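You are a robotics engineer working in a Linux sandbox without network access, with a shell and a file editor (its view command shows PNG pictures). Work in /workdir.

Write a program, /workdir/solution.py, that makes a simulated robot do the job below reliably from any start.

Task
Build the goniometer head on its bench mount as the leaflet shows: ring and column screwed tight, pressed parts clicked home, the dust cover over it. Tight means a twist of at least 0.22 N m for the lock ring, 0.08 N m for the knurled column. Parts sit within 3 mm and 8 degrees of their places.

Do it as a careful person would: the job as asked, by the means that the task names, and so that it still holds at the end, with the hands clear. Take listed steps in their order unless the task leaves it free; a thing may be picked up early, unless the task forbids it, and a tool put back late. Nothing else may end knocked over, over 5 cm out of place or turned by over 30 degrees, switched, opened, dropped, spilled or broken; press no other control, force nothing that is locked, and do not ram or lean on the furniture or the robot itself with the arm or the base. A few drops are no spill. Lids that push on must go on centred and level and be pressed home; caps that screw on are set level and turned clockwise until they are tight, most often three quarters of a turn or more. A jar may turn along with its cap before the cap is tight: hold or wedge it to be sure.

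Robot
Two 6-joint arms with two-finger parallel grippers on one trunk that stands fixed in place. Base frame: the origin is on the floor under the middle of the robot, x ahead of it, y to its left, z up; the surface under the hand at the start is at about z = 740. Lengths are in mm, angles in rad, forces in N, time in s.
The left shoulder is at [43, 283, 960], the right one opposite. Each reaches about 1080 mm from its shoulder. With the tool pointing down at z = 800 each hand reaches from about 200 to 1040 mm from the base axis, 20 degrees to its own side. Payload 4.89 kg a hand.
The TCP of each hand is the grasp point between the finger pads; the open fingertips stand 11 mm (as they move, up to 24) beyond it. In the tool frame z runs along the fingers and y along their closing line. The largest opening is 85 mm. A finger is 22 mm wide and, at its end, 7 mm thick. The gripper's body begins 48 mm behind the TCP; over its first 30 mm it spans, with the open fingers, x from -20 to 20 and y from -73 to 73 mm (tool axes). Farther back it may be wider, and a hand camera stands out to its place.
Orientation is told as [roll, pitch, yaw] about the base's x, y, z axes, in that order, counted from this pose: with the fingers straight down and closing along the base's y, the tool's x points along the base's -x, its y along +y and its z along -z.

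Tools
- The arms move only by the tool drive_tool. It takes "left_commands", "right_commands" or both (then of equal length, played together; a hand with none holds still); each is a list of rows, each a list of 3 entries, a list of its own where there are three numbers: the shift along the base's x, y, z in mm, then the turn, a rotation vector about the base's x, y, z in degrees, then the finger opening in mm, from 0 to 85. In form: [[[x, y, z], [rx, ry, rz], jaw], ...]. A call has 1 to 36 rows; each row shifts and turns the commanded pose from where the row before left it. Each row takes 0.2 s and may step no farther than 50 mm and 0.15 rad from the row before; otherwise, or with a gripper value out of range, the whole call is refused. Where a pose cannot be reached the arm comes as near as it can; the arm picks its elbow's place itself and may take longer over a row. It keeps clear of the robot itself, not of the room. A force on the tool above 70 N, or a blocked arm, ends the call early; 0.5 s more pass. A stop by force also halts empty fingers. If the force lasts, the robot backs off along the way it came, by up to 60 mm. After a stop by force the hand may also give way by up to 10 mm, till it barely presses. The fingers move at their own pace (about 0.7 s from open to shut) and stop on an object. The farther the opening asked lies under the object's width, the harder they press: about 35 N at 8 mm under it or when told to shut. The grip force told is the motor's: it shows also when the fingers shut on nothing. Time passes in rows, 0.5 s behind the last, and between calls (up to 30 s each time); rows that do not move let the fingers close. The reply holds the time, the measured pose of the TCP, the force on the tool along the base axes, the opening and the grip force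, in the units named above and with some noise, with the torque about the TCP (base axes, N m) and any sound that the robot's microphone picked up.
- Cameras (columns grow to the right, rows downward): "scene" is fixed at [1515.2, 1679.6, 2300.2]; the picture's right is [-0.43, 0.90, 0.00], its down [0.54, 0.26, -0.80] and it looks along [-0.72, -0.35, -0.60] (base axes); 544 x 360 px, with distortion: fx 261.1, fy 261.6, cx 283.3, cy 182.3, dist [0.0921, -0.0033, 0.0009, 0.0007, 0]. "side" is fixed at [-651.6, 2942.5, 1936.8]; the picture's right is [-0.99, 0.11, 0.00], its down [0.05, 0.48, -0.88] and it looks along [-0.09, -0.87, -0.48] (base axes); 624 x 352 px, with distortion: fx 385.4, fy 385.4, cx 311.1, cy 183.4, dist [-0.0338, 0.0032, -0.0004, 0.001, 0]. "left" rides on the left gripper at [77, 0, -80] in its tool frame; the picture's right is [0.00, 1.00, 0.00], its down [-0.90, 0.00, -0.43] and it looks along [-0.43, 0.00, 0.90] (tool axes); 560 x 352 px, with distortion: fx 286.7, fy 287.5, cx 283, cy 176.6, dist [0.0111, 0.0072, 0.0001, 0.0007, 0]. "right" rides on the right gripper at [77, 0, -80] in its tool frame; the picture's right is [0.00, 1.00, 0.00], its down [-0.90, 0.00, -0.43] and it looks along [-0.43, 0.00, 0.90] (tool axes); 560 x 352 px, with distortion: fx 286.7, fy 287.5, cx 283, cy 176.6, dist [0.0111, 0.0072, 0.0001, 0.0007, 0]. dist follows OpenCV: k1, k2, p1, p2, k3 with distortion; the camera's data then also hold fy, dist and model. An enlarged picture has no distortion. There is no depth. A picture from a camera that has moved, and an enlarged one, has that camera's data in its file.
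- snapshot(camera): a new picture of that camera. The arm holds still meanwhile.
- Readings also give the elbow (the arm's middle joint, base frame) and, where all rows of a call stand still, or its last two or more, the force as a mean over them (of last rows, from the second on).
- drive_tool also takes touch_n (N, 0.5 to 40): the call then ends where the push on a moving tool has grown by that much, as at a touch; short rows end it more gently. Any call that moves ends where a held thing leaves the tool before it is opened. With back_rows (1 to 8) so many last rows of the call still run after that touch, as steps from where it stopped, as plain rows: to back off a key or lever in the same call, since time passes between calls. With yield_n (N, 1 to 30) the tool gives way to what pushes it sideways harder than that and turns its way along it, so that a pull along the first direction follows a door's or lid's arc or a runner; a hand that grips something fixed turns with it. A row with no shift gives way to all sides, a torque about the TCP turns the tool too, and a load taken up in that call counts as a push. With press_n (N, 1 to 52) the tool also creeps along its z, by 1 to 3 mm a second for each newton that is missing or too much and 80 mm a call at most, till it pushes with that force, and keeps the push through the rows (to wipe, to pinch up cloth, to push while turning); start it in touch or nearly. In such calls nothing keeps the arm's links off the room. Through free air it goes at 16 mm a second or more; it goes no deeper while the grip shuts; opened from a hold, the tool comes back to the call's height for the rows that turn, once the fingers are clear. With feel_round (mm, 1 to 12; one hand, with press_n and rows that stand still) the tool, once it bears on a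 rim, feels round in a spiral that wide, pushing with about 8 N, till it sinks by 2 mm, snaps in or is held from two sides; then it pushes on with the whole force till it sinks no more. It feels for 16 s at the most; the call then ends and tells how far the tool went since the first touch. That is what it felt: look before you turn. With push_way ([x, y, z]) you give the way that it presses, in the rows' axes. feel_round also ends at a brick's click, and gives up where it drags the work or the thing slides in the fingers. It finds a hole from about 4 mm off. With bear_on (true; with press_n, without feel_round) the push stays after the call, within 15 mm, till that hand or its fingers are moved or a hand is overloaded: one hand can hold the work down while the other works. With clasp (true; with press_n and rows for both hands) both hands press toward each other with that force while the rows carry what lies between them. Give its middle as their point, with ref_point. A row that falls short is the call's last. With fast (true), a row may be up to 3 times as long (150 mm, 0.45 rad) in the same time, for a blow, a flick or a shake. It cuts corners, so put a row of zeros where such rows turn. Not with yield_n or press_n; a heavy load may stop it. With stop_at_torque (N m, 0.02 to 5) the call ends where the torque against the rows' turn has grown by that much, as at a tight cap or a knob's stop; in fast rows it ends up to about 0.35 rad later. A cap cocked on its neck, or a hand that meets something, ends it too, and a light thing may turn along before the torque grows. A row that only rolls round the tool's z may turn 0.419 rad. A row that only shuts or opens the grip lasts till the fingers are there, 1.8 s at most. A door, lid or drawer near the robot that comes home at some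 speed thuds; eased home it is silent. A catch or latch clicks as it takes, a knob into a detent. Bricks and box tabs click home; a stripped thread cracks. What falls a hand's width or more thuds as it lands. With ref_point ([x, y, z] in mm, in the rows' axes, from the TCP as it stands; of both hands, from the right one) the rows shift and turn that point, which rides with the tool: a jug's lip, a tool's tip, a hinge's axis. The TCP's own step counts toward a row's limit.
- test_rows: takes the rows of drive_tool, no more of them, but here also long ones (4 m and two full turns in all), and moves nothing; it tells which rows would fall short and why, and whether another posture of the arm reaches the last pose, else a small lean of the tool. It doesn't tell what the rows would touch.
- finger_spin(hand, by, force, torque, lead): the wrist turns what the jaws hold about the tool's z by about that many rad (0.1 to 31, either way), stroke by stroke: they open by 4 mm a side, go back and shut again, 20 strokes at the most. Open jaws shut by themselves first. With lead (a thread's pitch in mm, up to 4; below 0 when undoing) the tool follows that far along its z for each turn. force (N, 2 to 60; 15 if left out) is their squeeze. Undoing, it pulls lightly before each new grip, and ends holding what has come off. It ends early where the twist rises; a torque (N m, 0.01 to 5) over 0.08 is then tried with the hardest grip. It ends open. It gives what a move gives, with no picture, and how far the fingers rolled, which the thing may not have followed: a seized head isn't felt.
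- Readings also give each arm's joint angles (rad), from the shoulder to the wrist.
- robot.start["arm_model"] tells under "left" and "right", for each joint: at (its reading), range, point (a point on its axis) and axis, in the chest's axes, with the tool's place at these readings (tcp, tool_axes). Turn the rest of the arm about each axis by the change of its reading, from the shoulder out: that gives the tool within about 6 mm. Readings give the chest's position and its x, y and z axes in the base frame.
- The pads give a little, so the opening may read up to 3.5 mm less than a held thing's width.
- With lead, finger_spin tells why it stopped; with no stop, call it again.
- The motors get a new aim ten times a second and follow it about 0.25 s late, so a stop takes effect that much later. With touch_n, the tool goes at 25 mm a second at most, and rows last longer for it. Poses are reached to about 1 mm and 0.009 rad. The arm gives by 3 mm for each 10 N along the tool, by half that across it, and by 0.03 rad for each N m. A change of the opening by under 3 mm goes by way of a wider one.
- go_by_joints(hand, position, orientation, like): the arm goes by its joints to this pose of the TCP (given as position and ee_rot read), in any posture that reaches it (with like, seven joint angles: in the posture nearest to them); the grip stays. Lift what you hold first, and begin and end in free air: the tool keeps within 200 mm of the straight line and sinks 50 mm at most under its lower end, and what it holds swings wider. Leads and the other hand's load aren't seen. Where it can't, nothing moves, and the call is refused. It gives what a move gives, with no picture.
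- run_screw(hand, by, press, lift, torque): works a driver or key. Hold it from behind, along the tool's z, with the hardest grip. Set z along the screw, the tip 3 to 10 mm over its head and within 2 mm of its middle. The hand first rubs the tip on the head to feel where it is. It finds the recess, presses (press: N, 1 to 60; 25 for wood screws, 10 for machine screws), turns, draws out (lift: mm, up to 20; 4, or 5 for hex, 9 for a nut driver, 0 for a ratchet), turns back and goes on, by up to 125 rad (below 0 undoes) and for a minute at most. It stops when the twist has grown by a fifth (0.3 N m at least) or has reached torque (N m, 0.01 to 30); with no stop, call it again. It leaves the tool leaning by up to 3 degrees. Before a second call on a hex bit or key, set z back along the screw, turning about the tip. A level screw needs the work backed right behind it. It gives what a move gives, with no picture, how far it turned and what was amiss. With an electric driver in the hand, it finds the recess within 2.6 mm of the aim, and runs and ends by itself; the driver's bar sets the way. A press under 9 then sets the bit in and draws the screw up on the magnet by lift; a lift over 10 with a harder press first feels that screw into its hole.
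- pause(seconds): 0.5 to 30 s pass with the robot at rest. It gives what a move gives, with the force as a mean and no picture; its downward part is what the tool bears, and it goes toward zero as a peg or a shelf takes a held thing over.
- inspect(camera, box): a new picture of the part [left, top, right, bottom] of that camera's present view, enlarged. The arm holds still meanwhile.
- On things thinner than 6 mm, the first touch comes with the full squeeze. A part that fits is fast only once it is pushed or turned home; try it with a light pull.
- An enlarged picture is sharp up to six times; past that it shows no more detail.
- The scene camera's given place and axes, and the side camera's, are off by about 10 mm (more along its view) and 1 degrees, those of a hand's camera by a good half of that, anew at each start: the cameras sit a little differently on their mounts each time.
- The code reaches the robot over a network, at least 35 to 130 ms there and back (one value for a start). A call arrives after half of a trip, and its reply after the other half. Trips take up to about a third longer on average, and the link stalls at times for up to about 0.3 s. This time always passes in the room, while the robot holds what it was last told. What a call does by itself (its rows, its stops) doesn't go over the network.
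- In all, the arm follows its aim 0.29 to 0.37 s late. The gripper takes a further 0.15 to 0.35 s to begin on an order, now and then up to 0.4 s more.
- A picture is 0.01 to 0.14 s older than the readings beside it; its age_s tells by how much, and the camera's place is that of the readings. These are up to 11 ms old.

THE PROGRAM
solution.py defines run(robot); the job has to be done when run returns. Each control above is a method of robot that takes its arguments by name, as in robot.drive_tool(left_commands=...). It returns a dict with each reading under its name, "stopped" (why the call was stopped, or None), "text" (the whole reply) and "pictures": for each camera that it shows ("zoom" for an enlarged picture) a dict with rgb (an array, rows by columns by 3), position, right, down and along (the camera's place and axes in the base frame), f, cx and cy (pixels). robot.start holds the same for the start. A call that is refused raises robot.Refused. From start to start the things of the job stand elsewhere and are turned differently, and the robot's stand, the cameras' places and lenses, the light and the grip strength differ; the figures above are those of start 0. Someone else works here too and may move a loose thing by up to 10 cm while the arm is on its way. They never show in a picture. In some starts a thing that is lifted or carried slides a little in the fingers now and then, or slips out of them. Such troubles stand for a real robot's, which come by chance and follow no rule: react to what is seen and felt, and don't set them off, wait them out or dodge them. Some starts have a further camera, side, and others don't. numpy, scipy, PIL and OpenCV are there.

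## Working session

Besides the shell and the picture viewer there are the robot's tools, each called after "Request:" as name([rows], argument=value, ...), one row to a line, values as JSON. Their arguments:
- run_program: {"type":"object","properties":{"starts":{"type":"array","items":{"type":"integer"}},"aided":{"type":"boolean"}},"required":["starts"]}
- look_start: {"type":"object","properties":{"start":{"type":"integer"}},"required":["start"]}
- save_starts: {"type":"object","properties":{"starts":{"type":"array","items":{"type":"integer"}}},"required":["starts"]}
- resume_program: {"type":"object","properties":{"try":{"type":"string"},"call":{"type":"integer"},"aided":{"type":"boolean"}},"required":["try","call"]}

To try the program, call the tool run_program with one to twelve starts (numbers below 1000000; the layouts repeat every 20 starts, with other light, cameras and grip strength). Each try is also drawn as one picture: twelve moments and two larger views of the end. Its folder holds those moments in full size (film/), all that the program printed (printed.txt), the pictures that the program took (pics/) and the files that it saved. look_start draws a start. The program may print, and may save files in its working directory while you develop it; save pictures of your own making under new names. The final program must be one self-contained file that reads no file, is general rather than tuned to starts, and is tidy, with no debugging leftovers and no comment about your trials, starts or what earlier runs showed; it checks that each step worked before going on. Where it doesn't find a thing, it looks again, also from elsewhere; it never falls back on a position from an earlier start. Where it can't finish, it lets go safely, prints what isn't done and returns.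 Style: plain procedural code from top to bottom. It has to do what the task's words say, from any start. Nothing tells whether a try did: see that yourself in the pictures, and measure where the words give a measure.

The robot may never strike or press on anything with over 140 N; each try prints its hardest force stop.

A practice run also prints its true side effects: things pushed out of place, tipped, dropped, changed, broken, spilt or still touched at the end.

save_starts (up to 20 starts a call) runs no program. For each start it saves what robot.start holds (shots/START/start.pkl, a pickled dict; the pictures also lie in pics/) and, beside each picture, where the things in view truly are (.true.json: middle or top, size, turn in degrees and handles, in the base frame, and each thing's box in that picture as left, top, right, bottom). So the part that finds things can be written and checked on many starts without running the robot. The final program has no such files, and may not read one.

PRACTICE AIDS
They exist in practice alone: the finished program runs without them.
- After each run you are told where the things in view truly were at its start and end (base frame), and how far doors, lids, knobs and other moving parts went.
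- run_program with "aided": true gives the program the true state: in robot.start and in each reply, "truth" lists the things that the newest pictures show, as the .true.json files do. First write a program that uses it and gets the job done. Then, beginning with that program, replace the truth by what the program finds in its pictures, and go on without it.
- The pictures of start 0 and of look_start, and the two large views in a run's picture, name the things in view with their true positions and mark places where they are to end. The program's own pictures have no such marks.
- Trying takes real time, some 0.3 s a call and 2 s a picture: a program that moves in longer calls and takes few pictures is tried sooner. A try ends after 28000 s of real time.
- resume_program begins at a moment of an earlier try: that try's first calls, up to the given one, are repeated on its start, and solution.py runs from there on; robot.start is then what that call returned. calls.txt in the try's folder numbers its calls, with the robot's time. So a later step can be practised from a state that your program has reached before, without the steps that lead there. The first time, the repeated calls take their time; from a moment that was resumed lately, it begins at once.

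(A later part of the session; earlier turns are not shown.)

```bash
cd /workdir && cat src/e_*.py src/f_*.py
```

```text
# ---------------------------------------------------------------- looking

ORDER = ("base", "ring", "rail", "lower", "pin1", "upper", "pin2", "column", "cup", "sample", "cover")
ALIKE = (("cover",), ("sample",), ("lower",), ("upper",), ("ring", "column"), ("pin", "cup"), ("base", "rail"))
VANTAGES = itertools.cycle(((0, 0), (55, 50), (0, 0), (-40, 130)))   # each survey looks from somewhat elsewhere
leads = []         # sightings from the last survey that have not been looked into
false_leads = []   # places where there was nothing to grip


def picture(hand, box):
    ask("inspect", camera=hand, box=[int(round(edge)) for edge in box])
    return view_of(now["pictures"]["zoom"], pose_of(hand), seating[hand], now[hand + "_opening"])


def look_at(hand, points, border):
    """An enlarged picture that holds these points and a border (mm) round them."""
    lens = now["lenses"][hand]
    height, width = lens["rgb"].shape[:2]
    points = put(inv(pose_of(hand) @ CAMERA @ seating[hand]), np.reshape(points, (-1, 3)))
    depths = points[:, 2:].clip(30)
    pixels = np.vstack([(points[:, :2] + side * border) / depths * lens["f"] + (lens["cx"], lens["cy"]) for side in (-1, 1)])
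    half = np.array([1.6, 1]) * np.clip(max(np.ptp(pixels, axis=0) / [1.6, 1]), height / 6, height - 4) / 2
    middle = np.clip((pixels.min(0) + pixels.max(0)) / 2, half, (width, height) - half)
    return picture(hand, np.r_[middle - half, middle + half])


def middle_of(name, T):
    return put(T, SHAPES[kind_of(name)]["middle"])


def photograph_table():
    """Pictures from high above: per place its hand, a wide view and four enlarged tiles."""
    shots, (dx, dy) = [], next(VANTAGES)
    for x in (687, 437):
        for hand in SIDE:
            travel(hand, frame(x + dx, SIDE[hand] * (200 + dy), 1060) @ DOWN, 85)
        for hand in SIDE:
            height, width = now["lenses"][hand]["rgb"].shape[:2]
            tiles = [picture(hand, (u, v, u + 184, v + 115)) for v in (0, 115) for u in (99, 283)]
            shots.append((hand, picture(hand, (0, 0, width, height - 2)), stitched(tiles)))
    return shots


def calibrate_camera(hand):
    """Looks at the mount from several places to learn how the camera sits on the gripper."""
    make_way_for(hand)
    s, views = SIDE[hand], []
    for x, y, z, yaw in ((-90, 130, 260, 0), (10, 0, 260, 0), (0, -130, 260, 0), (0, 0, 105, 60), (0, 0, 85, -30), (0, 0, 85, -120)):
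        goal = frame(*built["mount"][:3, 3]) @ frame(x, s * y, z, s * yaw) @ DOWN
        travel(hand, cleared(hand, goal, 15), 85, lowest=830)
        views.append(look_at(hand, put(built["mount"], ring_of(12) * 55 + [0, 0, 12]), 12))
    offset, mount, match = calibrate(views, built["mount"])
    if match > 0.4:
        seating[hand], built["mount"] = seating[hand] @ offset, mount
    return match > 0.4


def note_place(name, T):
    for other in [other for other, there in loose.items() if norm(middle_of(other, there) - middle_of(name, T)) < 11]:
        del loose[other]
    loose[name] = T


def take_stock(shots):
    """Gives each missing part the best sighting that is not something else."""
    for kinds in ALIKE:
        wanted = [name for name in ORDER if kind_of(name) in kinds and name not in {**built, **loose}]
        views = [wide if kinds == ("cover",) else sharp for _, wide, sharp in shots]
        found = []
        for kind in dict.fromkeys(map(kind_of, wanted)):
            upright = sightings(kind, views, True)
            doubtful = SHAPES[kind]["radius"] < 20 or max([match for match, _, _ in upright], default=0) < 0.3
            found += upright + (sightings(kind, views, False) if doubtful else [])
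        for match, kind, T in sorted(found, key=lambda f: -f[0]):
            middle = middle_of(kind, T)
            if match > (0.17 if kind == "cover" else 0.08) and all(norm(middle - place) > 12 for place in false_leads):
                leads.append((kind, T))
                free = [name for name in wanted if kind_of(name) == kind and name not in loose]
                if free and all(norm(middle - middle_of(*other)) > 0.75 * (SHAPES[kind]["radius"] + 10) for other in loose.items()):
                    loose[free[0]] = T


def survey():
    """Maps the table anew. The cover is tall enough to be in the way, so it is looked for twice if need be."""
    loose.clear()
    leads.clear()
    for _ in range(2):
        take_stock(photograph_table())
        if "cover" in loose:
            break


def get_bearings():
    """Finds the mount, calibrates both cameras on it and maps the table."""
    for _ in range(3):
        shots = photograph_table()
        mounts = sightings("mount", [view for shot in shots for view in shot[1:]], True)
        if not mounts:
            continue
        mount = max(mounts, key=lambda f: f[0])[2]
        built["mount"] = scenery["board"] = frame(*mount[:2, 3], BOARD_Z, yaw_of(mount))
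        covers = sightings("cover", [wide for _, wide, _ in shots], True)
        if covers:
            loose["cover"] = max(covers, key=lambda f: f[0])[2]
        before = dict(seating)
        if all(calibrate_camera(hand) or calibrate_camera(hand) for hand in SIDE):
            for hand, *views in shots:
                for view in views:
                    view["T"] = view["T"] @ inv(before[hand]) @ seating[hand]
            find_scenery([view for shot in shots for view in shot[1:]])
            loose.clear()
            take_stock(shots)
            if "cover" not in loose:
                survey()
            return True
    return False


def view_from_above(hand, point, size, offsets):
    """A picture of a spot from the first of these places that is in reach and has a free sight of it."""
    cloud, choices = obstacles(), []
    for (x, y), z in itertools.product(offsets, (990, 1045)):
        goal = frame(point[0] + x, point[1] + y * SIDE[hand], z) @ DOWN
        if clearance(goal, outline(hand, 85), cloud) > 12 and arm_fits(hand, goal, cloud):
            eye = (goal @ CAMERA)[:3, 3]
            along = (cloud[:, :3] - point) @ (eye - point) / norm(eye - point)
            aside = norm(np.cross(cloud[:, :3] - point, eye - point), axis=1) / norm(eye - point)
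            choices.append((((along > 25) & (aside < size) & (cloud[:, 2] > point[2] + 12)).any(), len(choices), goal))
            if not choices[-1][0]:
                break
    if not choices:
        raise Setback("there is no place to look from")
    travel(hand, min(choices)[2], 85)
    return look_at(hand, point, size + 16)


def identify(kind, T):
    """Looks closely at a sighting from two sides. Returns the kind and pose of what lies there, or None."""
    point, size = middle_of(kind, T), SHAPES[kind]["radius"]
    hand = "left" if point[1] > 0 else "right"
    make_way_for(hand)
    views = [view_from_above(hand, point, size, offsets) for offsets in (
        ((-60, -90), (-60, 90), (-85, 0), (40, -170), (40, 170)), ((30, 30), (0, 60), (-30, 60), (-70, 80)))][::-1]
    wanted = {kind_of(name) for name in ORDER if name not in built}
    match, again = refined(kind, locate(SHAPES[kind], [T], views[0], 10)[0][1], views)
    found = [(0.9 * match, kind, again)]
    for other in next(kinds for kinds in ALIKE if kind in kinds):
        if other in wanted:
            upright = sightings(other, views, True, point, True)
            doubtful = SHAPES[other]["radius"] < 20 or max([match for match, _, _ in upright], default=0) < 0.3
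            found += upright + (sightings(other, views, False, point, True) if doubtful else [])
    found = [f for f in found if norm(middle_of(f[1], f[2]) - point) < size + 8]
    match, kind, T = max(found, key=lambda f: f[0], default=(0, None, None))
    if match < 0.12:
        return None
    if kind != "cover":
        T = likeliest(kind, T, views, RESTING)[0]
    return kind, keyed(T, views) if kind == "base" else T


def find(name):
    """Makes sure where a loose part lies, searching the table anew if it is not where it was."""
    kind = kind_of(name)
    for surveys_left in (3, 2, 1, 0):
        places = [loose.pop(name)] if name in loose else []
        places += [T for other, T in leads if other == kind]
        for _ in range(3):
            if not places:
                break
            place = middle_of(kind, places[0])
            there = {other: loose.pop(other) for other in list(loose) if norm(middle_of(other, loose[other]) - place) < 11}
            seen = identify(kind, places[0])
            places = [T for T in places if norm(middle_of(kind, T) - place) > 20]
            leads[:] = [lead for lead in leads if norm(middle_of(*lead) - place) > 20]
            if seen and seen[0] == kind:
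                leads[:] = [lead for lead in leads if lead[0] != kind or name == "pin1"]
                return note_place(name, seen[1])
            if seen:
                note_place(next(other for other in ORDER[::-1] if kind_of(other) == seen[0]), seen[1])
            else:
                loose.update(there)
        if surveys_left:
            survey()
    raise LookupError(name)


# ---------------------------------------------------------------- picking up and putting down

# Where a part can be pinched: the turn of the fingers on it (None: any), its width, the middle of the two faces,
# their half length, their lowest and highest z, and the usual height of the fingertips.
GRIPS = dict(
    base=[(None, 26, (0, 0), 0, 6, 23, 8)],
    ring=[(None, 50, (0, 0), 0, 0, 16.5, 4.5)],
    rail=[(90, 30, (0, 0), 20, 0, 7, 1), (0, 49.7, (0, 4.25), 15, 0, 7, 1)],
    lower=[(90, 49.7, (-4.25, 0), 15, 0, 12, 2.5), (0, 30, (-4.25, 0), 24, 0, 12, 2.5)],
    upper=[(0, 30, (0, 0), 15, 0, 12, 2.5), (90, 30, (0, 0), 15, 5, 12, 2.5)],
    pin=[(None, 12, (0, 0), 0, 6.7, 29.2, 19.5)],
    column=[(None, 21.6, (0, 0), 0, 13, 23.2, 14)],
    cup=[(None, 18, (0, 0), 0, 0.5, 13.5, 2)],
    sample=[(None, 12, (0, 0), 0, 0.7, 11, 4)],
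    cover=[(None, 20, (0, 0), 0, 141, 159, 146)],
)
SHIFTS = np.arange(-21.0, 22)
IN_FINGERS = (2, 1, 2, 0.005, 0.2, 0.005)   # a fit's slack, in the tool frame, for a part between the pads
tried = []   # the tool's orientations with which the part at hand has been reached for


def depth_limits(tool, boxes, cloud):
    """For each shift along the tool's x, how far the tool must stay back along its z (below zero) to touch nothing."""
    x, y, z = put(inv(tool), cloud[:, :3]).T
    berth, limits = cloud[:, 3], np.zeros(len(SHIFTS))
    for x0, x1, y0, y1, z0, z1 in boxes:
        k = (y > y0 - berth) & (y < y1 + berth) & (z < z1 + berth) & (z > z0 - 45) & (x > x0 - 30) & (x < x1 + 30)
        hit = np.abs(x[k] - SHIFTS[:, None] - (x0 + x1) / 2) < (x1 - x0) / 2 + berth[k]
        limits = np.minimum(limits, np.where(hit, z[k] - z1 - berth[k] / 2, 0).min(1, initial=0))
    corners = (put(tool, corners_of(boxes)) + SHIFTS[:, None, None, None] * tool[:3, 0]).reshape(-1, 3)
    gaps = (corners[:, 2] - ground(corners)).reshape(len(SHIFTS), -1, 8).min(2) - np.where(np.arange(len(boxes)) < 4, 1.2, 8)
    return np.minimum(limits, gaps.min(1) / -tool[2, 2])


def holds(kind, T):
    """The ways to hold a part from above: tool pose in the part's frame, width, face points in the tool frame, lean."""
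    level = math.degrees(math.atan2(T[2, 1], T[2, 0]))
    for turn, width, (x, y), half, low, high, tips in GRIPS[kind]:
        faces = np.array([(s, 0, z) for s in np.arange(-half, half + 1, 2) for z in np.arange(low + 0.25, high, 0.5)])
        for yaw in level + np.arange(0, 360, 15) if turn is None else (turn, turn + 180):
            for lean in range(-180, 180, 15):
                tool = frame(z=tips + 7) @ pitched(lean) @ DOWN @ frame(z=7 - fingertip(width))
                grip = frame(x, y, 0, yaw) @ tool
                if (T @ grip)[2, 2] < -0.45 and abs((T @ grip)[2, 1]) < 0.52:
                    yield grip, width, put(inv(tool), faces), lean


def firmness(faces, width, depths):
    """For each shift, how much of a part's faces lies well between the pads; 1 is plenty."""
    between = (np.abs(faces[:, 0] - SHIFTS[:, None]) < 9.8) & (faces[:, 2] - depths[:, None] < fingertip(width) - 2.2)
    return np.minimum(between.sum(1) / (16 if len(faces) < 50 else 90), 1)


def plan(name, goals, berths=1.0):
    """The best hold that is free at the part and along one of the goals, each a cost and poses that end at it.

    Returns hand, grip, width, opening and goal, or None.
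    """
    kind, T = kind_of(name), loose[name]
    cloud, own = obstacles(name) * [1, 1, 1, berths], put(T, skin(SHAPES[kind]))
    here, there = (cloud[norm(cloud[:, :3] - P[:3, 3], axis=1) < 330] for P in (T, goals[0][1][-1]))
    options, known = [], {}
    for (grip, width, faces, lean), (cost, poses) in itertools.product(holds(kind, T), goals):
        if (poses[-1] @ grip)[2, 2] < -0.33:
            cost += 0.3 * abs(lean) + sum(tilt_of(P) ** 2 / 150 + 0.02 * abs(yaw_of(P)) for P in (T @ grip @ DOWN, poses[-1] @ grip @ DOWN))
            cost += 12 * sum((R * (T @ grip)[:3, :3]).sum() > 2.7 for R in tried[:-1])
            options += [(cost - 0.05 * SIDE[hand] * T[1, 3] - gap, hand, gap, grip, width, faces, poses) for hand in SIDE for gap in (12, 6)]
    least, chosen = 999, None
    for cost, hand, gap, grip, width, faces, poses in sorted(options, key=lambda option: option[0]):
        if cost > least:
            break
        start, end = [(w, *(P @ grip).round(1).ravel()) for w, P in ((width + gap, T), (width, poses[-1]))]
        if start not in known:
            wider = own[np.abs(put(inv(T @ grip), own)[:, 1]) > width / 2 + 0.5]
            known[start] = depth_limits(T @ grip, hand_boxes(width + gap, width), np.vstack([here, np.c_[wider, np.full(len(wider), 1.5)]]))
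        if firmness(faces, width, known[start]).max() < 0.4:
            continue
        if end not in known:
            known[end] = np.min([depth_limits(P @ grip, hand_boxes(width + 7, width), there) for P in poses], axis=0)
        depths = np.minimum(known[start], known[end])
        firm = firmness(faces, width, depths)
        costs = cost + 40 * (1 - firm) + 0.3 * np.abs(SHIFTS) + 9999 * (firm < 0.4)
        if costs.min() < least:
            grip = grip @ frame(SHIFTS[costs.argmin()], 0, depths[costs.argmin()])
            for tool in (T @ grip, poses[-1] @ grip, at_least(T @ grip, 950), frame(z=60) @ poses[-1] @ grip):
                key = (hand, *tool[:3, :3].round(1).ravel(), *(tool[:3, 3] // 25))
                if key not in known:
                    known[key] = arm_fits(hand, tool, cloud)
                if not known[key]:
                    break
            else:
                least, chosen = costs.min(), (hand, grip, width, width + gap, poses[-1])
    return chosen


def free_spot(name):
    """A flat place in easy reach, as far as can be from everything else."""
    mount, cloud, radius = built["mount"], obstacles(name)[::4], 45 if name == "cover" else SHAPES[kind_of(name)]["radius"] + 8
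    low, tall = (cloud[cloud[:, 2] > BOARD_Z + height, :2] for height in (0.5, 60))
    best, spot = -math.inf, None
    for x, y in itertools.product(np.arange(400, mount[0, 3] + 120, 20), np.arange(-340, 341, 20)):
        point = np.array([x, y, 0.0])
        heights = ground(point + ring_of(12) * radius)
        if np.ptp(heights) == 0 and heights[0] <= BOARD_Z:
            worth = min(norm(low - (x, y), axis=1).min(), radius + 45) - 0.04 * norm(loose[name][:2, 3] - (x, y))
            if name == "cover":
                worth += 0.5 * min(norm(mount[:2, 3] - (x, y)), 230)
            else:
                worth += 0.2 * norm(tall - (x, y), axis=1).min(initial=250) - 0.06 * abs(y) - 0.06 * abs(x - 540)
            if worth > best:
                best, spot = worth, frame(x, y, heights[0])
    return spot


def in_tool_frame(view, hand):
    back = inv(pose_of(hand))
    return dict(view, T=back @ view["T"], blockers=[(hulls, back @ B) for hulls, B in view["blockers"]])


def has_slid(hand):
    """Looks whether the held part sits otherwise in the fingers than when it was picked up, and notes how far down."""
    shape, (pose, before, best) = SHAPES[kind_of(held["name"])], held["at_first"]
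    view = in_tool_frame(look_at(hand, put(pose_of(hand) @ pose, shape["points"]), 6), hand)
    looks, match = fit(shape, before, [view], IN_FINGERS)
    if match > 0.65 * best:
        points, normals = visible_edges(shape, before, view)
        if held["name"] == "cover":
            held["pose"] = looks
        if held["name"] == "cover" or np.percentile(np.abs(((put(looks @ inv(before), points) - points) * normals).sum(1)), 85) < 1:
            return False
    slides = [frame(*(-pose_of(hand)[2, :3] * far)) for far in np.arange(-8, 10, 0.5)]
    held["pose"] = max(slides, key=lambda slide: support(shape, slide @ before, [view])) @ pose
    return True


def withdraw(hand, opening):
    """Opens the fingers and backs off."""
    held.clear()
    set_jaw(hand, min(opening, 85))
    move(hand, aim[hand] @ frame(z=-24), step=6)


def look_again(kind, T, view, slack, radius=0):
    """Corrects the pose of a part from one picture. Returns it with its match; a round part keeps its turn."""
    seen, match = likeliest(kind, T, [view], slack)
    if radius:
        elsewhere = likeliest(kind, locate(SHAPES[kind], [T], view, radius, 0.4)[0][1], [view], slack)
        seen, match = elsewhere if elsewhere[1] > match + 0.08 else (seen, match)
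    return seen @ frame(yaw=-yaw_of(inv(T) @ seen) * (kind in ROUND)), match


def pick(name, hand, grip, width, opening):
    """Grips a part and lifts it. False, with the hand empty, if it lies another way round than it seemed."""
    kind, planned = kind_of(name), loose[name]
    shape, lean = SHAPES[kind], 0.03 if kind == "cover" else 5e-4
    tried.append((planned @ grip)[:3, :3])
    make_way_for(hand)
    travel(hand, planned @ grip @ frame(z=-40), opening)
    view = look_at(hand, put(planned, shape["points"]), 10)
    T, match = look_again(kind, planned, view, (20, 20, 10 * lean, lean, lean, 1), 7)
    if match < (0.2 if kind == "cover" else 0.4):
        raise Setback("it is not where it was")
    loose[name] = T
    if norm(middle_of(name, T) - middle_of(name, planned)) > (8 if kind == "cover" else 4):
        raise Setback("it has been moved")
    if norm(rotation_of(inv(planned) @ T)) > 0.3:
        return False

    tool = T @ grip
    move(hand, tool @ frame(z=-14), step=15, rest=2)
    home_in(hand, tool @ frame(z=-14), (0, 0, 20), (1, 1, 1.5))
    if move(hand, aim[hand] @ frame(z=13.5), step=4, rest=2, touch_n=4):
        home_in(hand, tool, (0, 0, 20), (1.3, 1.3, 0.7))
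    elif put(inv(tool), pose_of(hand)[:3, 3])[2] < -3:
        raise Setback("the fingers met something")
    else:
        move(hand, aim[hand] @ frame(z=-0.7), rest=2)
    set_jaw(hand, 0)
    if not -4 < now[hand + "_opening"] - width < 2.5:
        false_leads.extend([middle_of(name, T)] * (now[hand + "_opening"] < 3))
        withdraw(hand, opening)
        raise Setback("the fingers did not close on it")

    x, _, z = put(inv(pose_of(hand)), tool[:3, 3])
    gripped = pose_of(hand) @ frame(x, 0, z) @ inv(grip)
    view = look_at(hand, put(gripped, shape["points"]), 6)
    seen, match = look_again(kind, gripped, view, (2, 2, 10 * lean, lean, lean, 0.005))
    if match > 0.3 and norm(rotation_of(inv(gripped) @ seen)) > 0.35:
        loose[name] = seen
        withdraw(hand, opening)
        return False
    pose = inv(pose_of(hand)) @ (seen if match > 0.3 else gripped)
    held.update(name=name, hand=hand, width=width, pose=pose, origin=loose.pop(name),
                at_first=(pose, *fit(shape, pose, [in_tool_frame(view, hand)], IN_FINGERS)))
    shift(hand, 24 * UP, step=6)
    return True


def put_down(hand, goal):
    """Sets the held part down gently in this pose and lets go of it."""
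    name = held["name"]
    travel(hand, frame(z=22) @ goal @ inv(held["pose"]), rest=1)
    shift(hand, -10 * UP, step=5, touch_n=5)
    shift(hand, -18 * UP, step=1.5, rest=2, touch_n=2.5)
    relax(hand)
    loose[name] = settled(SHAPES[kind_of(name)], pose_of(hand) @ held["pose"])
    withdraw(hand, held["width"] + 7)


def set_aside(name):
    """Moves a part to a free place, upright if that can be done, else on its side. False if it can't be gripped."""
    spot = free_spot(name)
    ways = resting_ways(kind_of(name))
    if kind_of(name) in ROUND:
        ways = [ways[0]] + [turned(np.radians(spin) * lying[:3, 2], lying[:3, 3]) @ lying for lying in ways[1:2] for spin in range(0, 360, 15)]
    goals = [(0 if way is ways[0] else 80 - 60 * way[2, 2], [spot @ frame(yaw=yaw) @ way]) for way in ways for yaw in range(0, 360, 45)]
    chosen = plan(name, goals) or plan(name, goals, 0.4)
    if chosen and pick(name, *chosen[:4]):
        put_down(chosen[0], chosen[4])
    return chosen is not None
```

```bash
cd /workdir && cat src/g_*.py; cat tail.py
```

```text
# ---------------------------------------------------------------- building the head

# For each part: what it sits on, its pose there, and two heights above that seat: where it first meets the head,
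# and where it stops unless it is screwed in. Last, the force (N) to press it with.
SEATS = dict(
    base=("mount", frame(z=32), 6, 0, 6), ring=("mount", frame(z=26), 18, 4, 5), rail=("base", frame(z=24), 6, 0, 18),
    lower=("rail", frame(z=7), 0, 0, 0), pin1=("rail", frame(0, 21.6, 1), 5, 0, 14),
    upper=("lower", frame(z=12), 0, 0, 0), pin2=("lower", frame(-21.6, 0, 6), 5, 0, 14),
    column=("upper", frame(z=12), 8, 4.5, 5), cup=("column", frame(z=24), 6, 0, 14),
    sample=("cup", frame(z=10), 4, 0, 3), cover=("mount", frame(z=12), 132, 0, 3),
)
CLICKING = ("rail", "pin1", "pin2", "cup")
RUNS = dict(lower=np.array([0, -1.0, 0]), upper=np.array([1.0, 0, 0]))   # the way that each slide is pushed on
RUN_IN = 33
TWISTS = dict(ring=(0.22, 0.33), column=(0.08, 0.14))   # N m: what is asked for, and what is aimed at
THREAD = 4 * 2 * np.pi


def seat_of(name):
    return built[SEATS[name][0]] @ SEATS[name][1]


def seat_goals(name):
    """The poses in which a part counts as fitted, each with the way that leads to it."""
    turn = 180 if name == "upper" else 15 if kind_of(name) in ROUND and name != "base" else 360
    before = [frame(*(-RUNS[name] * far)) for far in (RUN_IN, RUN_IN / 2)] if name in RUNS else []
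    return [(0, [seat_of(name) @ T @ frame(yaw=yaw) for T in before + [frame(z=SEATS[name][3])]]) for yaw in range(0, 360, turn)]


def head_top():
    return max(put(T, SHAPES[kind_of(name)]["points"])[:, 2].max() for name, T in built.items())


def screened(view, hand, name):
    """The view with the fitted parts and the load counted as things that hide the named one."""
    blockers = [(SHAPES[kind_of(other)]["hulls"], T) for other, T in built.items() if other != name]
    if held:
        blockers.append((SHAPES[kind_of(held["name"])]["hulls"], pose_of(hand) @ held["pose"]))
    gradients(view)
    return dict(view, blockers=view["blockers"] + blockers)


def carry_along(name, change):
    """Notes that a fitted part has moved, and with it all that was fitted after it."""
    for other in list(built)[list(built).index(name):]:
        built[other] = change @ built[other]


def measure_head(hand):
    """Looks where the mount and the parts on it stand now, since the mount can slide. Returns the picture."""
    shape, slack = SHAPES["mount"], (20, 20, 0.005, 1e-4, 1e-4, 0.1)
    for wide in (False, True, False):
        mount = built["mount"]
        view = look_at(hand, put(mount, [*(ring_of(8) * 50 + 12 * UP), (head_top() + 15 - BOARD_Z) * UP]), 110 if wide else 8)
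        seen = screened(view, hand, "mount")
        T, match = fit(shape, mount, [seen], slack)
        if match < 0.5:
            turns = [mount @ frame(yaw=yaw) for yaw in range(-45, 46, 5)]
            for _, start in locate(shape, turns, seen, *((110, 1.7) if wide else (25, 0.6)))[:3]:
                T, match = max((T, match), fit(shape, start, [seen], slack), key=lambda f: f[1])
        if match > 0.3:
            carry_along("mount", T @ inv(mount))
            if not wide:
                break
    else:
        raise Setback("the mount is not to be seen")
    for name in [name for name in built if name in ("rail", "lower", "upper")]:
        T, match = fit(SHAPES[name], built[name], [screened(view, hand, name)], (0.3, 0.3, 0.002, 1e-4, 1e-4, 0.02), (1.5, 1, 0.6, 0.4))
        if match > 0.3:
            carry_along("rail", turned(rotation_of(T @ inv(built[name]))[2] * UP * (1 if name == "rail" else 0.5), built["mount"][:3, 3]))
    return view


def hover(name, hand, spin):
    """Holds a part above and behind its seat, and measures both. Returns the pose in which it is to end."""
    goal = seat_of(name) @ spin
    tool = frame(z=max(head_top() + 12 - goal[2, 3], 25)) @ goal @ inv(held["pose"])
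    away = (goal[:3, 3] - (tool @ CAMERA)[:3, 3]) * [1, 1, 0]
    tool = frame(*(away / norm(away) * (15 + np.abs(SHAPES[kind_of(name)]["points"][:, :2]).max()))) @ tool
    travel(hand, cleared(hand, tool, 6))
    if has_slid(hand):
        raise Setback("it has slid in the fingers")
    measure_head(hand)
    return seat_of(name) @ spin


def bring(hand, pose):
    """Takes the held part across to above a pose, then down to it, and sets its foot exactly."""
    tool = pose @ inv(held["pose"])
    move(hand, at_least(tool, aim[hand][2, 3]), step=15, rest=1)
    if move(hand, tool, step=5, rest=2, touch_n=4):
        home_in(hand, tool, held["pose"][:3, 3])


def short_of(hand, goal):
    """Where the held part's foot is, counted from the goal."""
    return put(pose_of(hand) @ held["pose"], (0, 0, 0)) - goal[:3, 3]


def press(hand, force, **options):
    """Pushes down, lightly at first and giving way sideways in between, until a click is heard or nothing sinks any more."""
    snaps = now["snaps"]
    for push in (min(force, 6), force, force, force):
        relax(hand, across=UP)
        height = pose_of(hand)[2, 3]
        drive(hand, [], 8, press_n=9 if options else push, push_way=[0, 0, -1], **options)
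        if now["snaps"] > snaps or not options and push == force and pose_of(hand)[2, 3] > height - 0.7:
            break
        options = {}


def wiggle(hand, goal, force):
    """Turns a keyed part to and fro under a push until its key drops in."""
    for degrees in (6, -12, 18, -24, 12):
        there = turned(np.radians(degrees) * UP, goal[:3, 3]) @ aim[hand]
        drive(hand, way(hand, aim[hand], there, 1, 0.02), press_n=force, push_way=[0, 0, -1], stop_at_torque=0.12)
        if short_of(hand, goal)[2] < 1.3:
            break


def insert(name, hand, spin):
    """Lowers a part onto its peg, thread or recess and presses it home. True once it is there."""
    _, _, entry, rest, push = SEATS[name]
    slack = 3.5 if name == "cover" else 1.3
    for _ in range(2):
        goal, snaps = hover(name, hand, spin), now["snaps"]
        if kind_of(name) == "pin":
            away = (goal[:3, 3] - built[SEATS[name][0]][:3, 3]) * [1, 1, 0]
            bring(hand, frame(*(0.9 * away / norm(away) + 15 * UP)) @ goal)
            shift(hand, -7 * UP, step=2, touch_n=3)
        bring(hand, frame(z=entry + 3 - rest) @ goal)
        shift(hand, -(short_of(hand, goal)[2] + 1.2) * UP, step=5 if name == "cover" else 2, rest=2, touch_n=3)
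        if now["snaps"] == snaps and (name in CLICKING or short_of(hand, goal)[2] > slack):
            press(hand, push)
        for remedy in ("feel", "wiggle", "feel") if name in ("base", "rail") else ("feel",):
            if now["snaps"] > snaps or short_of(hand, goal)[2] < slack:
                break
            if remedy == "wiggle":
                wiggle(hand, goal, push)
            elif name not in ("base", "rail") or short_of(hand, goal)[2] > 4:
                press(hand, push, feel_round=2.5)
        relax(hand)
        if now["snaps"] > snaps:
            return True
        has_slid(hand)
        if short_of(hand, goal)[2] < slack + 1.2 * (name in CLICKING):
            return True
        shift(hand, (entry + 6 - rest - short_of(hand, goal)[2]) * UP, step=4)
    return False


def slide_on(name, hand, spin):
    """Sets a slide down in front of its dovetail and pushes it along to the wall. True once it is there."""
    for attempt in range(3):
        goal = hover(name, hand, spin)
        run = seat_of(name)[:3, :3] @ RUNS[name]
        start = frame(*(-RUN_IN * run)) @ goal
        bring(hand, frame(z=3) @ start)
        shift(hand, -(short_of(hand, goal)[2] + 1.5 * attempt) * UP, step=1, rest=2, touch_n=3)
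        relax(hand)
        for left in (29, 26, 22, 15, 8, 3, 1.5, 0, -1, -2, -3):
            shift(hand, (-short_of(hand, goal) @ run - left) * run, step=3, rest=3)
            if -force_on(hand) @ run > (4.5 if short_of(hand, goal) @ run > -1.3 else 7):
                break
            relax(hand, across=run)
        relax(hand)
        if short_of(hand, goal) @ run > -9:
            return True
        shift(hand, -(short_of(hand, start) @ run + 1) * run, step=3)
    return False


def where_on_head(name, hand):
    """Looks at a part that has been let go on the head. Returns its offset from its seat, or None if it isn't there."""
    held_at = seat_of(name)[:3, 3] + 12 * UP
    turn = yaw_of(aim[hand] @ DOWN) if tilt_of(aim[hand] @ DOWN) < 20 else 0
    top = max(head_top(), held_at[2] + SHAPES[kind_of(name)]["points"][:, 2].max() - 12)
    travel(hand, cleared(hand, frame(*held_at[:2], top + 45, turn) @ frame(-10) @ DOWN, 6), 85, lowest=830)
    view = screened(measure_head(hand), hand, name)
    shape, seat = SHAPES[kind_of(name)], seat_of(name)
    if name in RUNS:
        starts, slack = [frame(*(-far * RUNS[name])) for far in range(0, RUN_IN + 3, 3)], (1, 1, 0.005, 1e-4, 1e-4, 0.02)
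    else:
        starts, slack = [frame(z=z) for z in (0, 2, 4, 6, 8)], (0.01, 0.01, 2, 1e-4, 1e-4, 0.02)
    T, match = max((fit(shape, seat @ start, [view], slack, (1.5, 1, 0.6, 0.5)) for start in starts), key=lambda f: f[1])
    body = painted(kind_of(name), T, view) > 0
    share = colours(view)[COLOUR[kind_of(name)]][body].sum() / max(body.sum(), 1)
    return put(inv(seat), T[:3, 3]) if match * share > (0.2 if name == "cover" else 0.28) else None


def nudge_home(name, hand, offset):
    """Pushes a slide, or presses a part that clicks, the rest of its way with the shut fingers."""
    T = seat_of(name) @ frame(*offset)
    top = SHAPES[kind_of(name)]["points"][:, 2].max() if name != "rail" else 12
    if name in RUNS:
        tool = T @ frame(*(-27 * RUNS[name] + 4 * UP), 90 * (name == "upper")) @ DOWN @ frame(z=-fingertip(0))
    else:
        tool = T @ frame(z=top + 4) @ DOWN @ frame(z=-fingertip(0))
    travel(hand, frame(z=20) @ tool, 0, lowest=830)
    move(hand, tool, step=5, rest=2, touch_n=4)
    if name in RUNS:
        run = T[:3, :3] @ RUNS[name]
        shift(hand, (5 - offset @ RUNS[name]) * run, step=2, rest=2, touch_n=6)
        shift(hand, -3 * run)
    else:
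        shift(hand, -6 * UP, step=2, touch_n=3)
        press(hand, 24)
    shift(hand, 25 * UP, step=6)


def roll(hand, angle, step, lead=0.0, **options):
    """Turns the tool clockwise (rad) about its axis. Returns how far it went, and whether nothing stopped it."""
    before, count = now[hand + "_joint angles"][6], math.ceil(abs(angle) / step)
    poses = [aim[hand] @ frame(0, 0, lead * part / (2 * np.pi), math.degrees(part)) for part in np.linspace(0, angle, count + 1)[1:]]
    free = drive(hand, poses, **options)
    return SIDE[hand] * (before - now[hand + "_joint angles"][6]), free


def tighten(hand, name, room):
    """Turns on in small steps, by room (rad) at most. Returns how far it went, and whether the twist came up."""
    (least, wanted), twists, angle = TWISTS[name], [0, 0], 0.0
    while angle < room - 0.1 and len(twists) < 18:
        angle += roll(hand, 0.05, 0.05)[0]
        twists.append(now[hand + "_moment"][2])
        if np.mean(twists[-3:]) > wanted or len(twists) > 11 and np.mean(twists[-5:]) > 1.2 * least:
            return angle, True
        if len(twists) > 8 and np.mean(twists[-3:]) < 0.5 * least:
            break
    return angle, False


def screw_tight(name, hand, height):
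    """Turns the ring or the column down its thread, stroke by stroke. True once it has taken the twist that is asked for."""
    _, width, *_, tips = GRIPS[name][0]
    x, y, z = seat_of(name)[:3, 3] + (tips + fingertip(width)) * UP
    left, tight = THREAD if height > 2.5 else 0.0, False
    travel(hand, frame(x, y, z + 34, yaw_of(aim[hand] @ DOWN)) @ DOWN, width + 9, rest=0, lowest=830)
    while left > -THREAD and not tight:
        set_jaw(hand, width + 9)
        roll(hand, SIDE[hand] * now[hand + "_joint angles"][6] - 2.88, 0.41)
        tool = frame(x, y, z + max(left, 0) / (2 * np.pi), yaw_of(aim[hand] @ DOWN)) @ DOWN
        move(hand, tool, step=5, rest=2, touch_n=4)
        home_in(hand, tool, within=(0.8, 0.8, 2))
        set_jaw(hand, 0)
        if abs(now[hand + "_opening"] - width) > 4:
            raise Setback("the fingers did not close on it")
        room = 5.7
        while room > 0.5 and not tight:
            angle, step = (min(room, left - 3), 0.41) if left > 3.5 else (room, 0.05)
            angle, free = roll(hand, angle, step, 1, stop_at_torque=0.4 * TWISTS[name][1] + 0.04)
            more, tight = (0.0, False) if free else tighten(hand, name, room - angle)
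            left, room = left - angle - more, room - angle - more
    withdraw(hand, width + 9)
    return tight


def make_fast(name, hand, clicked):
    """Checks a part that has been let go on the head, and finishes what is left: pushing, pressing or screwing."""
    fast = clicked if name in CLICKING else name not in TWISTS
    for _ in range(4):
        offset = where_on_head(name, hand)
        if offset is None:
            return False
        if fast and (-offset @ RUNS[name] < 0.9 if name in RUNS else offset[2] < (5 if name == "cover" else 2.2)):
            return True
        if name in TWISTS:
            fast = screw_tight(name, hand, offset[2])
        elif name in RUNS or name in CLICKING:
            nudge_home(name, hand, offset)
            fast = True
    return False


def gap_between(name, other):
    return norm(loose[name][:2, 3] - loose[other][:2, 3]) - min(SHAPES[kind_of(name)]["radius"], 100)


def make_room_for(name):
    """Moves a part that can't be fitted from where it lies or, if it can't be gripped at all, its nearest neighbour."""
    if not set_aside(name) and len(loose) > 1:
        neighbour = min(set(loose) - {name}, key=lambda other: gap_between(other, name))
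        find(neighbour)
        set_aside(neighbour)


def fit_on(name):
    """Finds a part, carries it to the head and makes it fast there. True once that is seen to be so."""
    hand, snaps = None, 0
    tried.clear()
    for attempt in range(12):
        try:
            if hand and name not in loose and make_fast(name, hand, now["snaps"] > snaps):
                built[name] = seat_of(name)
                return True
            hand = None
            if attempt % 4 == 3:
                survey()
            if name != "cover" and "cover" in loose and norm(loose["cover"][:2, 3] - built["mount"][:2, 3]) < 150:
                find("cover")
                set_aside("cover")
            find(name)
            for _ in range(3):
                chosen = plan(name, seat_goals(name)) or plan(name, seat_goals(name), 0.4)
                if chosen is None or pick(name, *chosen[:4]):
                    break
            if not held:
                make_room_for(name)
                continue
            hand, snaps = chosen[0], now["snaps"]
            if not (slide_on if name in RUNS else insert)(name, hand, inv(seat_of(name)) @ chosen[4]):
                raise Setback("it would not go home")
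            withdraw(hand, held["width"] + 7)
        except Setback as why:
            print(f"{name}: {why}")
            back_off()
    return False


def back_off():
    """After a setback: puts back what is still held, and lifts the hands clear."""
    for hand in SIDE:
        try:
            if held.get("hand") == hand:
                shift(hand, 15 * UP, step=5)
                put_down(hand, held["origin"])
        except Setback:
            pass
        if aim[hand][2, 3] < 950:
            withdraw(hand, now[hand + "_opening"] + 8)
            move(hand, at_least(aim[hand], 950))


def run(robot):
    now.update(robot.start, robot=robot, lenses=robot.start["pictures"], snaps=0)
    for hand in SIDE:
        aim[hand], jaw[hand], seating[hand] = pose_of(hand), 85, np.eye(4)
    try:
        if get_bearings():
            for name in ORDER:
                if not fit_on(name):
                    break
    except (Setback, LookupError, robot.Refused) as why:
        print(f"Stopped: {why!r}")
        back_off()
    for hand in SIDE:
        move(hand, at_least(aim[hand], 1040))
    missing = [name for name in ORDER if name not in built]
    print("Not done: " + ", ".join(missing) if missing else "The head is built and covered.")


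# ================================================================ DEV ONLY
import pickle as _pk, time as _tm, traceback as _tb, copy as _cp, base64 as _b64
np.set_printoptions(precision=1, suppress=True, linewidth=220)
_D = dict(n=0, depth=0, pics=[], f=None, cur='')
_NAME={'base':'head base','ring':'lock ring','rail':'rail plate','lower':'lower slide','upper':'upper slide','pin':'stop pin','column':'knurled column','cup':'pin cup','sample':'orange sample pin','cover':'dust cover','mount':'bench mount'}
def _log(*a):
    if _D['f'] is None: _D['f'] = open('log.txt', 'w')
    _D['f'].write(' ' * _D['depth'] + ' '.join(str(x) for x in a) + '\n'); _D['f'].flush()
def _v(x, p=1): return '[' + ' '.join(('%.*f' % (p, k)).replace('-0.0 ', '0 ') for k in x) + ']'
def _p(T): return '%s y%.1f t%.1f' % (_v(T[:3, 3]), yaw_of(T), tilt_of(T))
def _err(name, T):
    k = kind_of(name); P = SHAPES[k]['points']; c = put(T, (P.min(0) + P.max(0)) / 2)
    ts = [t for t in now.get('truth') or [] if t['name'] == _NAME[k]]
    if not ts: return ''
    t = min(ts, key=lambda t: norm(c - t['centre']))
    return 'ERR%s dyaw%.1f tilt%.0f/%s' % (_v(c - t['centre']), wrapped(yaw_of(T) - t['yaw'] - 90), tilt_of(T), t.get('tilt'))
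_ask = ask
_LIMIT = 1750
def ask(control, **a):
    _D['n'] += 1
    if now['clock'] > _LIMIT: raise TimeoutError('dev limit')
    try: _ask(control, **a)
    except Setback: 
        _log('#%d LOST' % _D['n'], now['text'][-200:].replace('\n', ' | ')); raise
    if control == 'inspect': return
    hand = next((h for h in SIDE if h + '_commands' in a), held.get('hand', _D.get('hand', 'left'))); _D['hand'] = hand
    s = ''
    if control == 'drive_tool':
        rows = a[hand + '_commands']
        s = '%s%d d%s r%s j%.0f ' % (hand[0], len(rows), _v(np.sum([r[0] for r in rows], 0)), _v(np.sum([r[1] for r in rows], 0), 0), rows[-1][2])
        s += ' '.join('%s=%s' % kv for kv in a.items() if 'commands' not in kv[0] and kv[0] != 'push_way')
    else: s = control
    extra = [l for l in now['text'].split('\n') if l and not l.startswith(('left_', 'right_', 'clock', 'chest', 'truth')) and 'joints allow' not in l]
    extra = ' '.join(extra).replace('the force on the tool changed by as much as was asked', 'TOUCH')
    if 'TOUCH' in extra: extra = 'TOUCH' + (' snap' if 'snap' in extra else '')
    part = ''
    if held.get('hand') == hand and _D['cur'] in SEATS and SEATS[_D['cur']][0] in built:
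        o = put(inv(seat_of(_D['cur'])), (pose_of(hand) @ held['pose'])[:3, 3])
        if norm(o) < 60: part = 'P' + _v(o)
    _log('#%d t%.0f' % (_D['n'], now['clock']), s, '>', _v(now[hand + '_position']), part, 'F' + _v(now[hand + '_contact_force']), 'Mz%.2f' % now[hand + '_moment'][2], 'op%.1f/%.0f' % (now[hand + '_opening'], now[hand + '_grip_force']), extra[:170])
_picture = picture
def picture(hand, box):
    v = _picture(hand, box)
    _D['pics'].append(dict(n=_D['n'], hand=hand, f=v['f'], cx=v['centre'][0] + 0.5, cy=v['centre'][1] + 0.5, tool=pose_of(hand), opening=now[hand + '_opening'], seating=seating[hand].copy(),
        state=_cp.deepcopy(dict(scenery=scenery, built=built, loose=loose, held=held)), truth=now.get('truth'), by=[f.name for f in _tb.extract_stack()[:-1] if f.name not in ('w', 'run', '<module>')][-4:], cur=_D['cur']))
    _log('#%d pic' % _D['n'], hand, _D['pics'][-1]['by'][-2:])
    return v
def _wrap(name, before=lambda *a, **k: '', after=lambda r, *a, **k: r):
    f = globals()[name]
    def w(*a, **k):
        _log('@' + name, before(*a, **k)); _D['depth'] += 1; t0 = _tm.process_time()
        try: r = f(*a, **k)
        except Exception as e:
            _D['depth'] -= 1; _log('!' + name, repr(e)); raise
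        _D['depth'] -= 1
        _log('=' + name, after(r, *a, **k), 'cpu%.0f' % (_tm.process_time() - t0)); return r
    globals()[name] = w
def _stock(): return ' | '.join('%s %s %s' % (n, _p(T), '') for n, T in loose.items())
def _heldinfo():
    if not held: return ''
    return 'held %s %s' % (_v(held['pose'][:3, 3]), _v(np.degrees(rotation_of(held['pose'] @ inv(_D.get('hp', held['pose'])))))) + ' ' + _err(held['name'], pose_of(held['hand']) @ held['pose'])
def _plan(c, name, *a):
    if not c: return None
    hand, grip, w, o, goal = c
    return '%s w%d+%d tip%s yaw%d/%d lean%d/%d' % (hand, w, o - w, _v(put(grip, [0, 0, fingertip(w)])), yaw_of(loose[name] @ grip @ DOWN), yaw_of(goal @ grip @ DOWN), tilt_of(loose[name] @ grip @ DOWN), tilt_of(goal @ grip @ DOWN))
def _fit_on(name):
    _D['cur'] = name
    _pk.dump(dict(n=_D['n'], scenery=scenery, built=built, loose=loose, aim=aim, jaw=jaw, seating=seating, leads=leads, false_leads=false_leads,
                  now={k: v for k, v in now.items() if k not in ('robot', 'pictures', 'lenses')}, lenses={h: dict(now['lenses'][h], rgb=now['lenses'][h]['rgb'].shape) for h in SIDE}), open('state_%s.pkl' % name, 'wb'))
    _pk.dump(_D['pics'], open('pics.pkl', 'wb'))
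    return '%s t%.0f call %d' % (name, now['clock'], _D['n'])
def _picked(name, hand, grip, *a):
    _D['hp'] = inv(grip); return name
_wrap('get_bearings', after=lambda r: '%s mount %s leaflet %s | %s' % (r, _p(built['mount']) if r else '', _p(scenery['leaflet']) if 'leaflet' in scenery else None, _stock()))
_wrap('calibrate_camera', lambda h: h, lambda r, h: '%s %s %s mount %s %s' % (r, _v(seating[h][:3, 3]), _v(np.degrees(rotation_of(seating[h])), 2), _p(built['mount']), _err('mount', built['mount'])))
_wrap('survey', after=lambda r: _stock())
_wrap('identify', lambda k, T: k + ' ' + _p(T), lambda r, k, T: r and '%s %s %s' % (r[0], _p(r[1]), _err(*r)))
_wrap('plan', lambda n, *a: n, _plan)
_wrap('pick', _picked, lambda r, *a: '%s %s' % (r, _heldinfo()))
_wrap('has_slid', after=lambda r, h: '%s %s' % (r, _heldinfo()))
_wrap('measure_head', after=lambda r, h: ' | '.join('%s %s %s' % (n, _p(built[n]), _err(n, built[n])) for n in dict.fromkeys(['mount', list(built)[-1]])))
_wrap('where_on_head', after=lambda r, n, h: None if r is None else _v(r) + ' truth: ' + _err(n, seat_of(n)))
_wrap('fit_on', _fit_on)
for _n in ('insert', 'slide_on', 'screw_tight', 'set_aside', 'put_down', 'nudge_home', 'back_off', 'wiggle'):
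    if _n in globals(): _wrap(_n)
for _n in ('fit', 'likeliest'):
    def _mk(f, nm):
        def w(*a, **k):
            r = f(*a, **k)
            caller = _tb.extract_stack(limit=3)
            if any(c.name in ('pick', 'measure_head', 'where_on_head', 'has_slid', 'look_again') for c in caller[-2:-1]) or caller[-2].name.startswith('<') and caller[0].name in ('pick', 'where_on_head', 'has_slid', 'look_again'):
                _D.setdefault('m', []).append(round(r[1], 2))
            return r
        return w
    globals()[_n] = _mk(globals()[_n], _n)
_log0 = _log
def _log(*a):
    m = _D.pop('m', None)
    if m: _log0('~', m)
    _log0(*a)
_run = run
_RESUME = None
def run(robot):
    try:
        if _RESUME:
            S = _pk.loads(_b64.b64decode(_RESUME))
            for k in ('scenery', 'built', 'loose', 'aim', 'jaw', 'seating'): globals()[k].update(S[k])
            leads[:] = S['leads']; false_leads[:] = S['false_leads']; _D['n'] = 0
            lenses = {h: dict(l, rgb=np.zeros(l['rgb'], np.uint8)) for h, l in S['lenses'].items()}
            st = dict(S['now']); st.update(robot.start); st['pictures'] = lenses
            robot.start.update(st)
            keep = _cp.deepcopy({k: S[k] for k in ('aim', 'jaw', 'seating')})
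            def gb():
                for k in keep: globals()[k].update(keep[k])
                return True
            fo = fit_on
            globals().update(get_bearings=gb, fit_on=lambda name: name in built or fo(name))
        _run(robot)
    except Exception:
        _log(_tb.format_exc()); print(_tb.format_exc()[-(40 if 'dev limit' in _tb.format_exc() else 500):])
    finally:
        _log('END t%.0f calls %d' % (now['clock'], _D['n']))
        _pk.dump(_D['pics'], open('pics.pkl', 'wb'))
```

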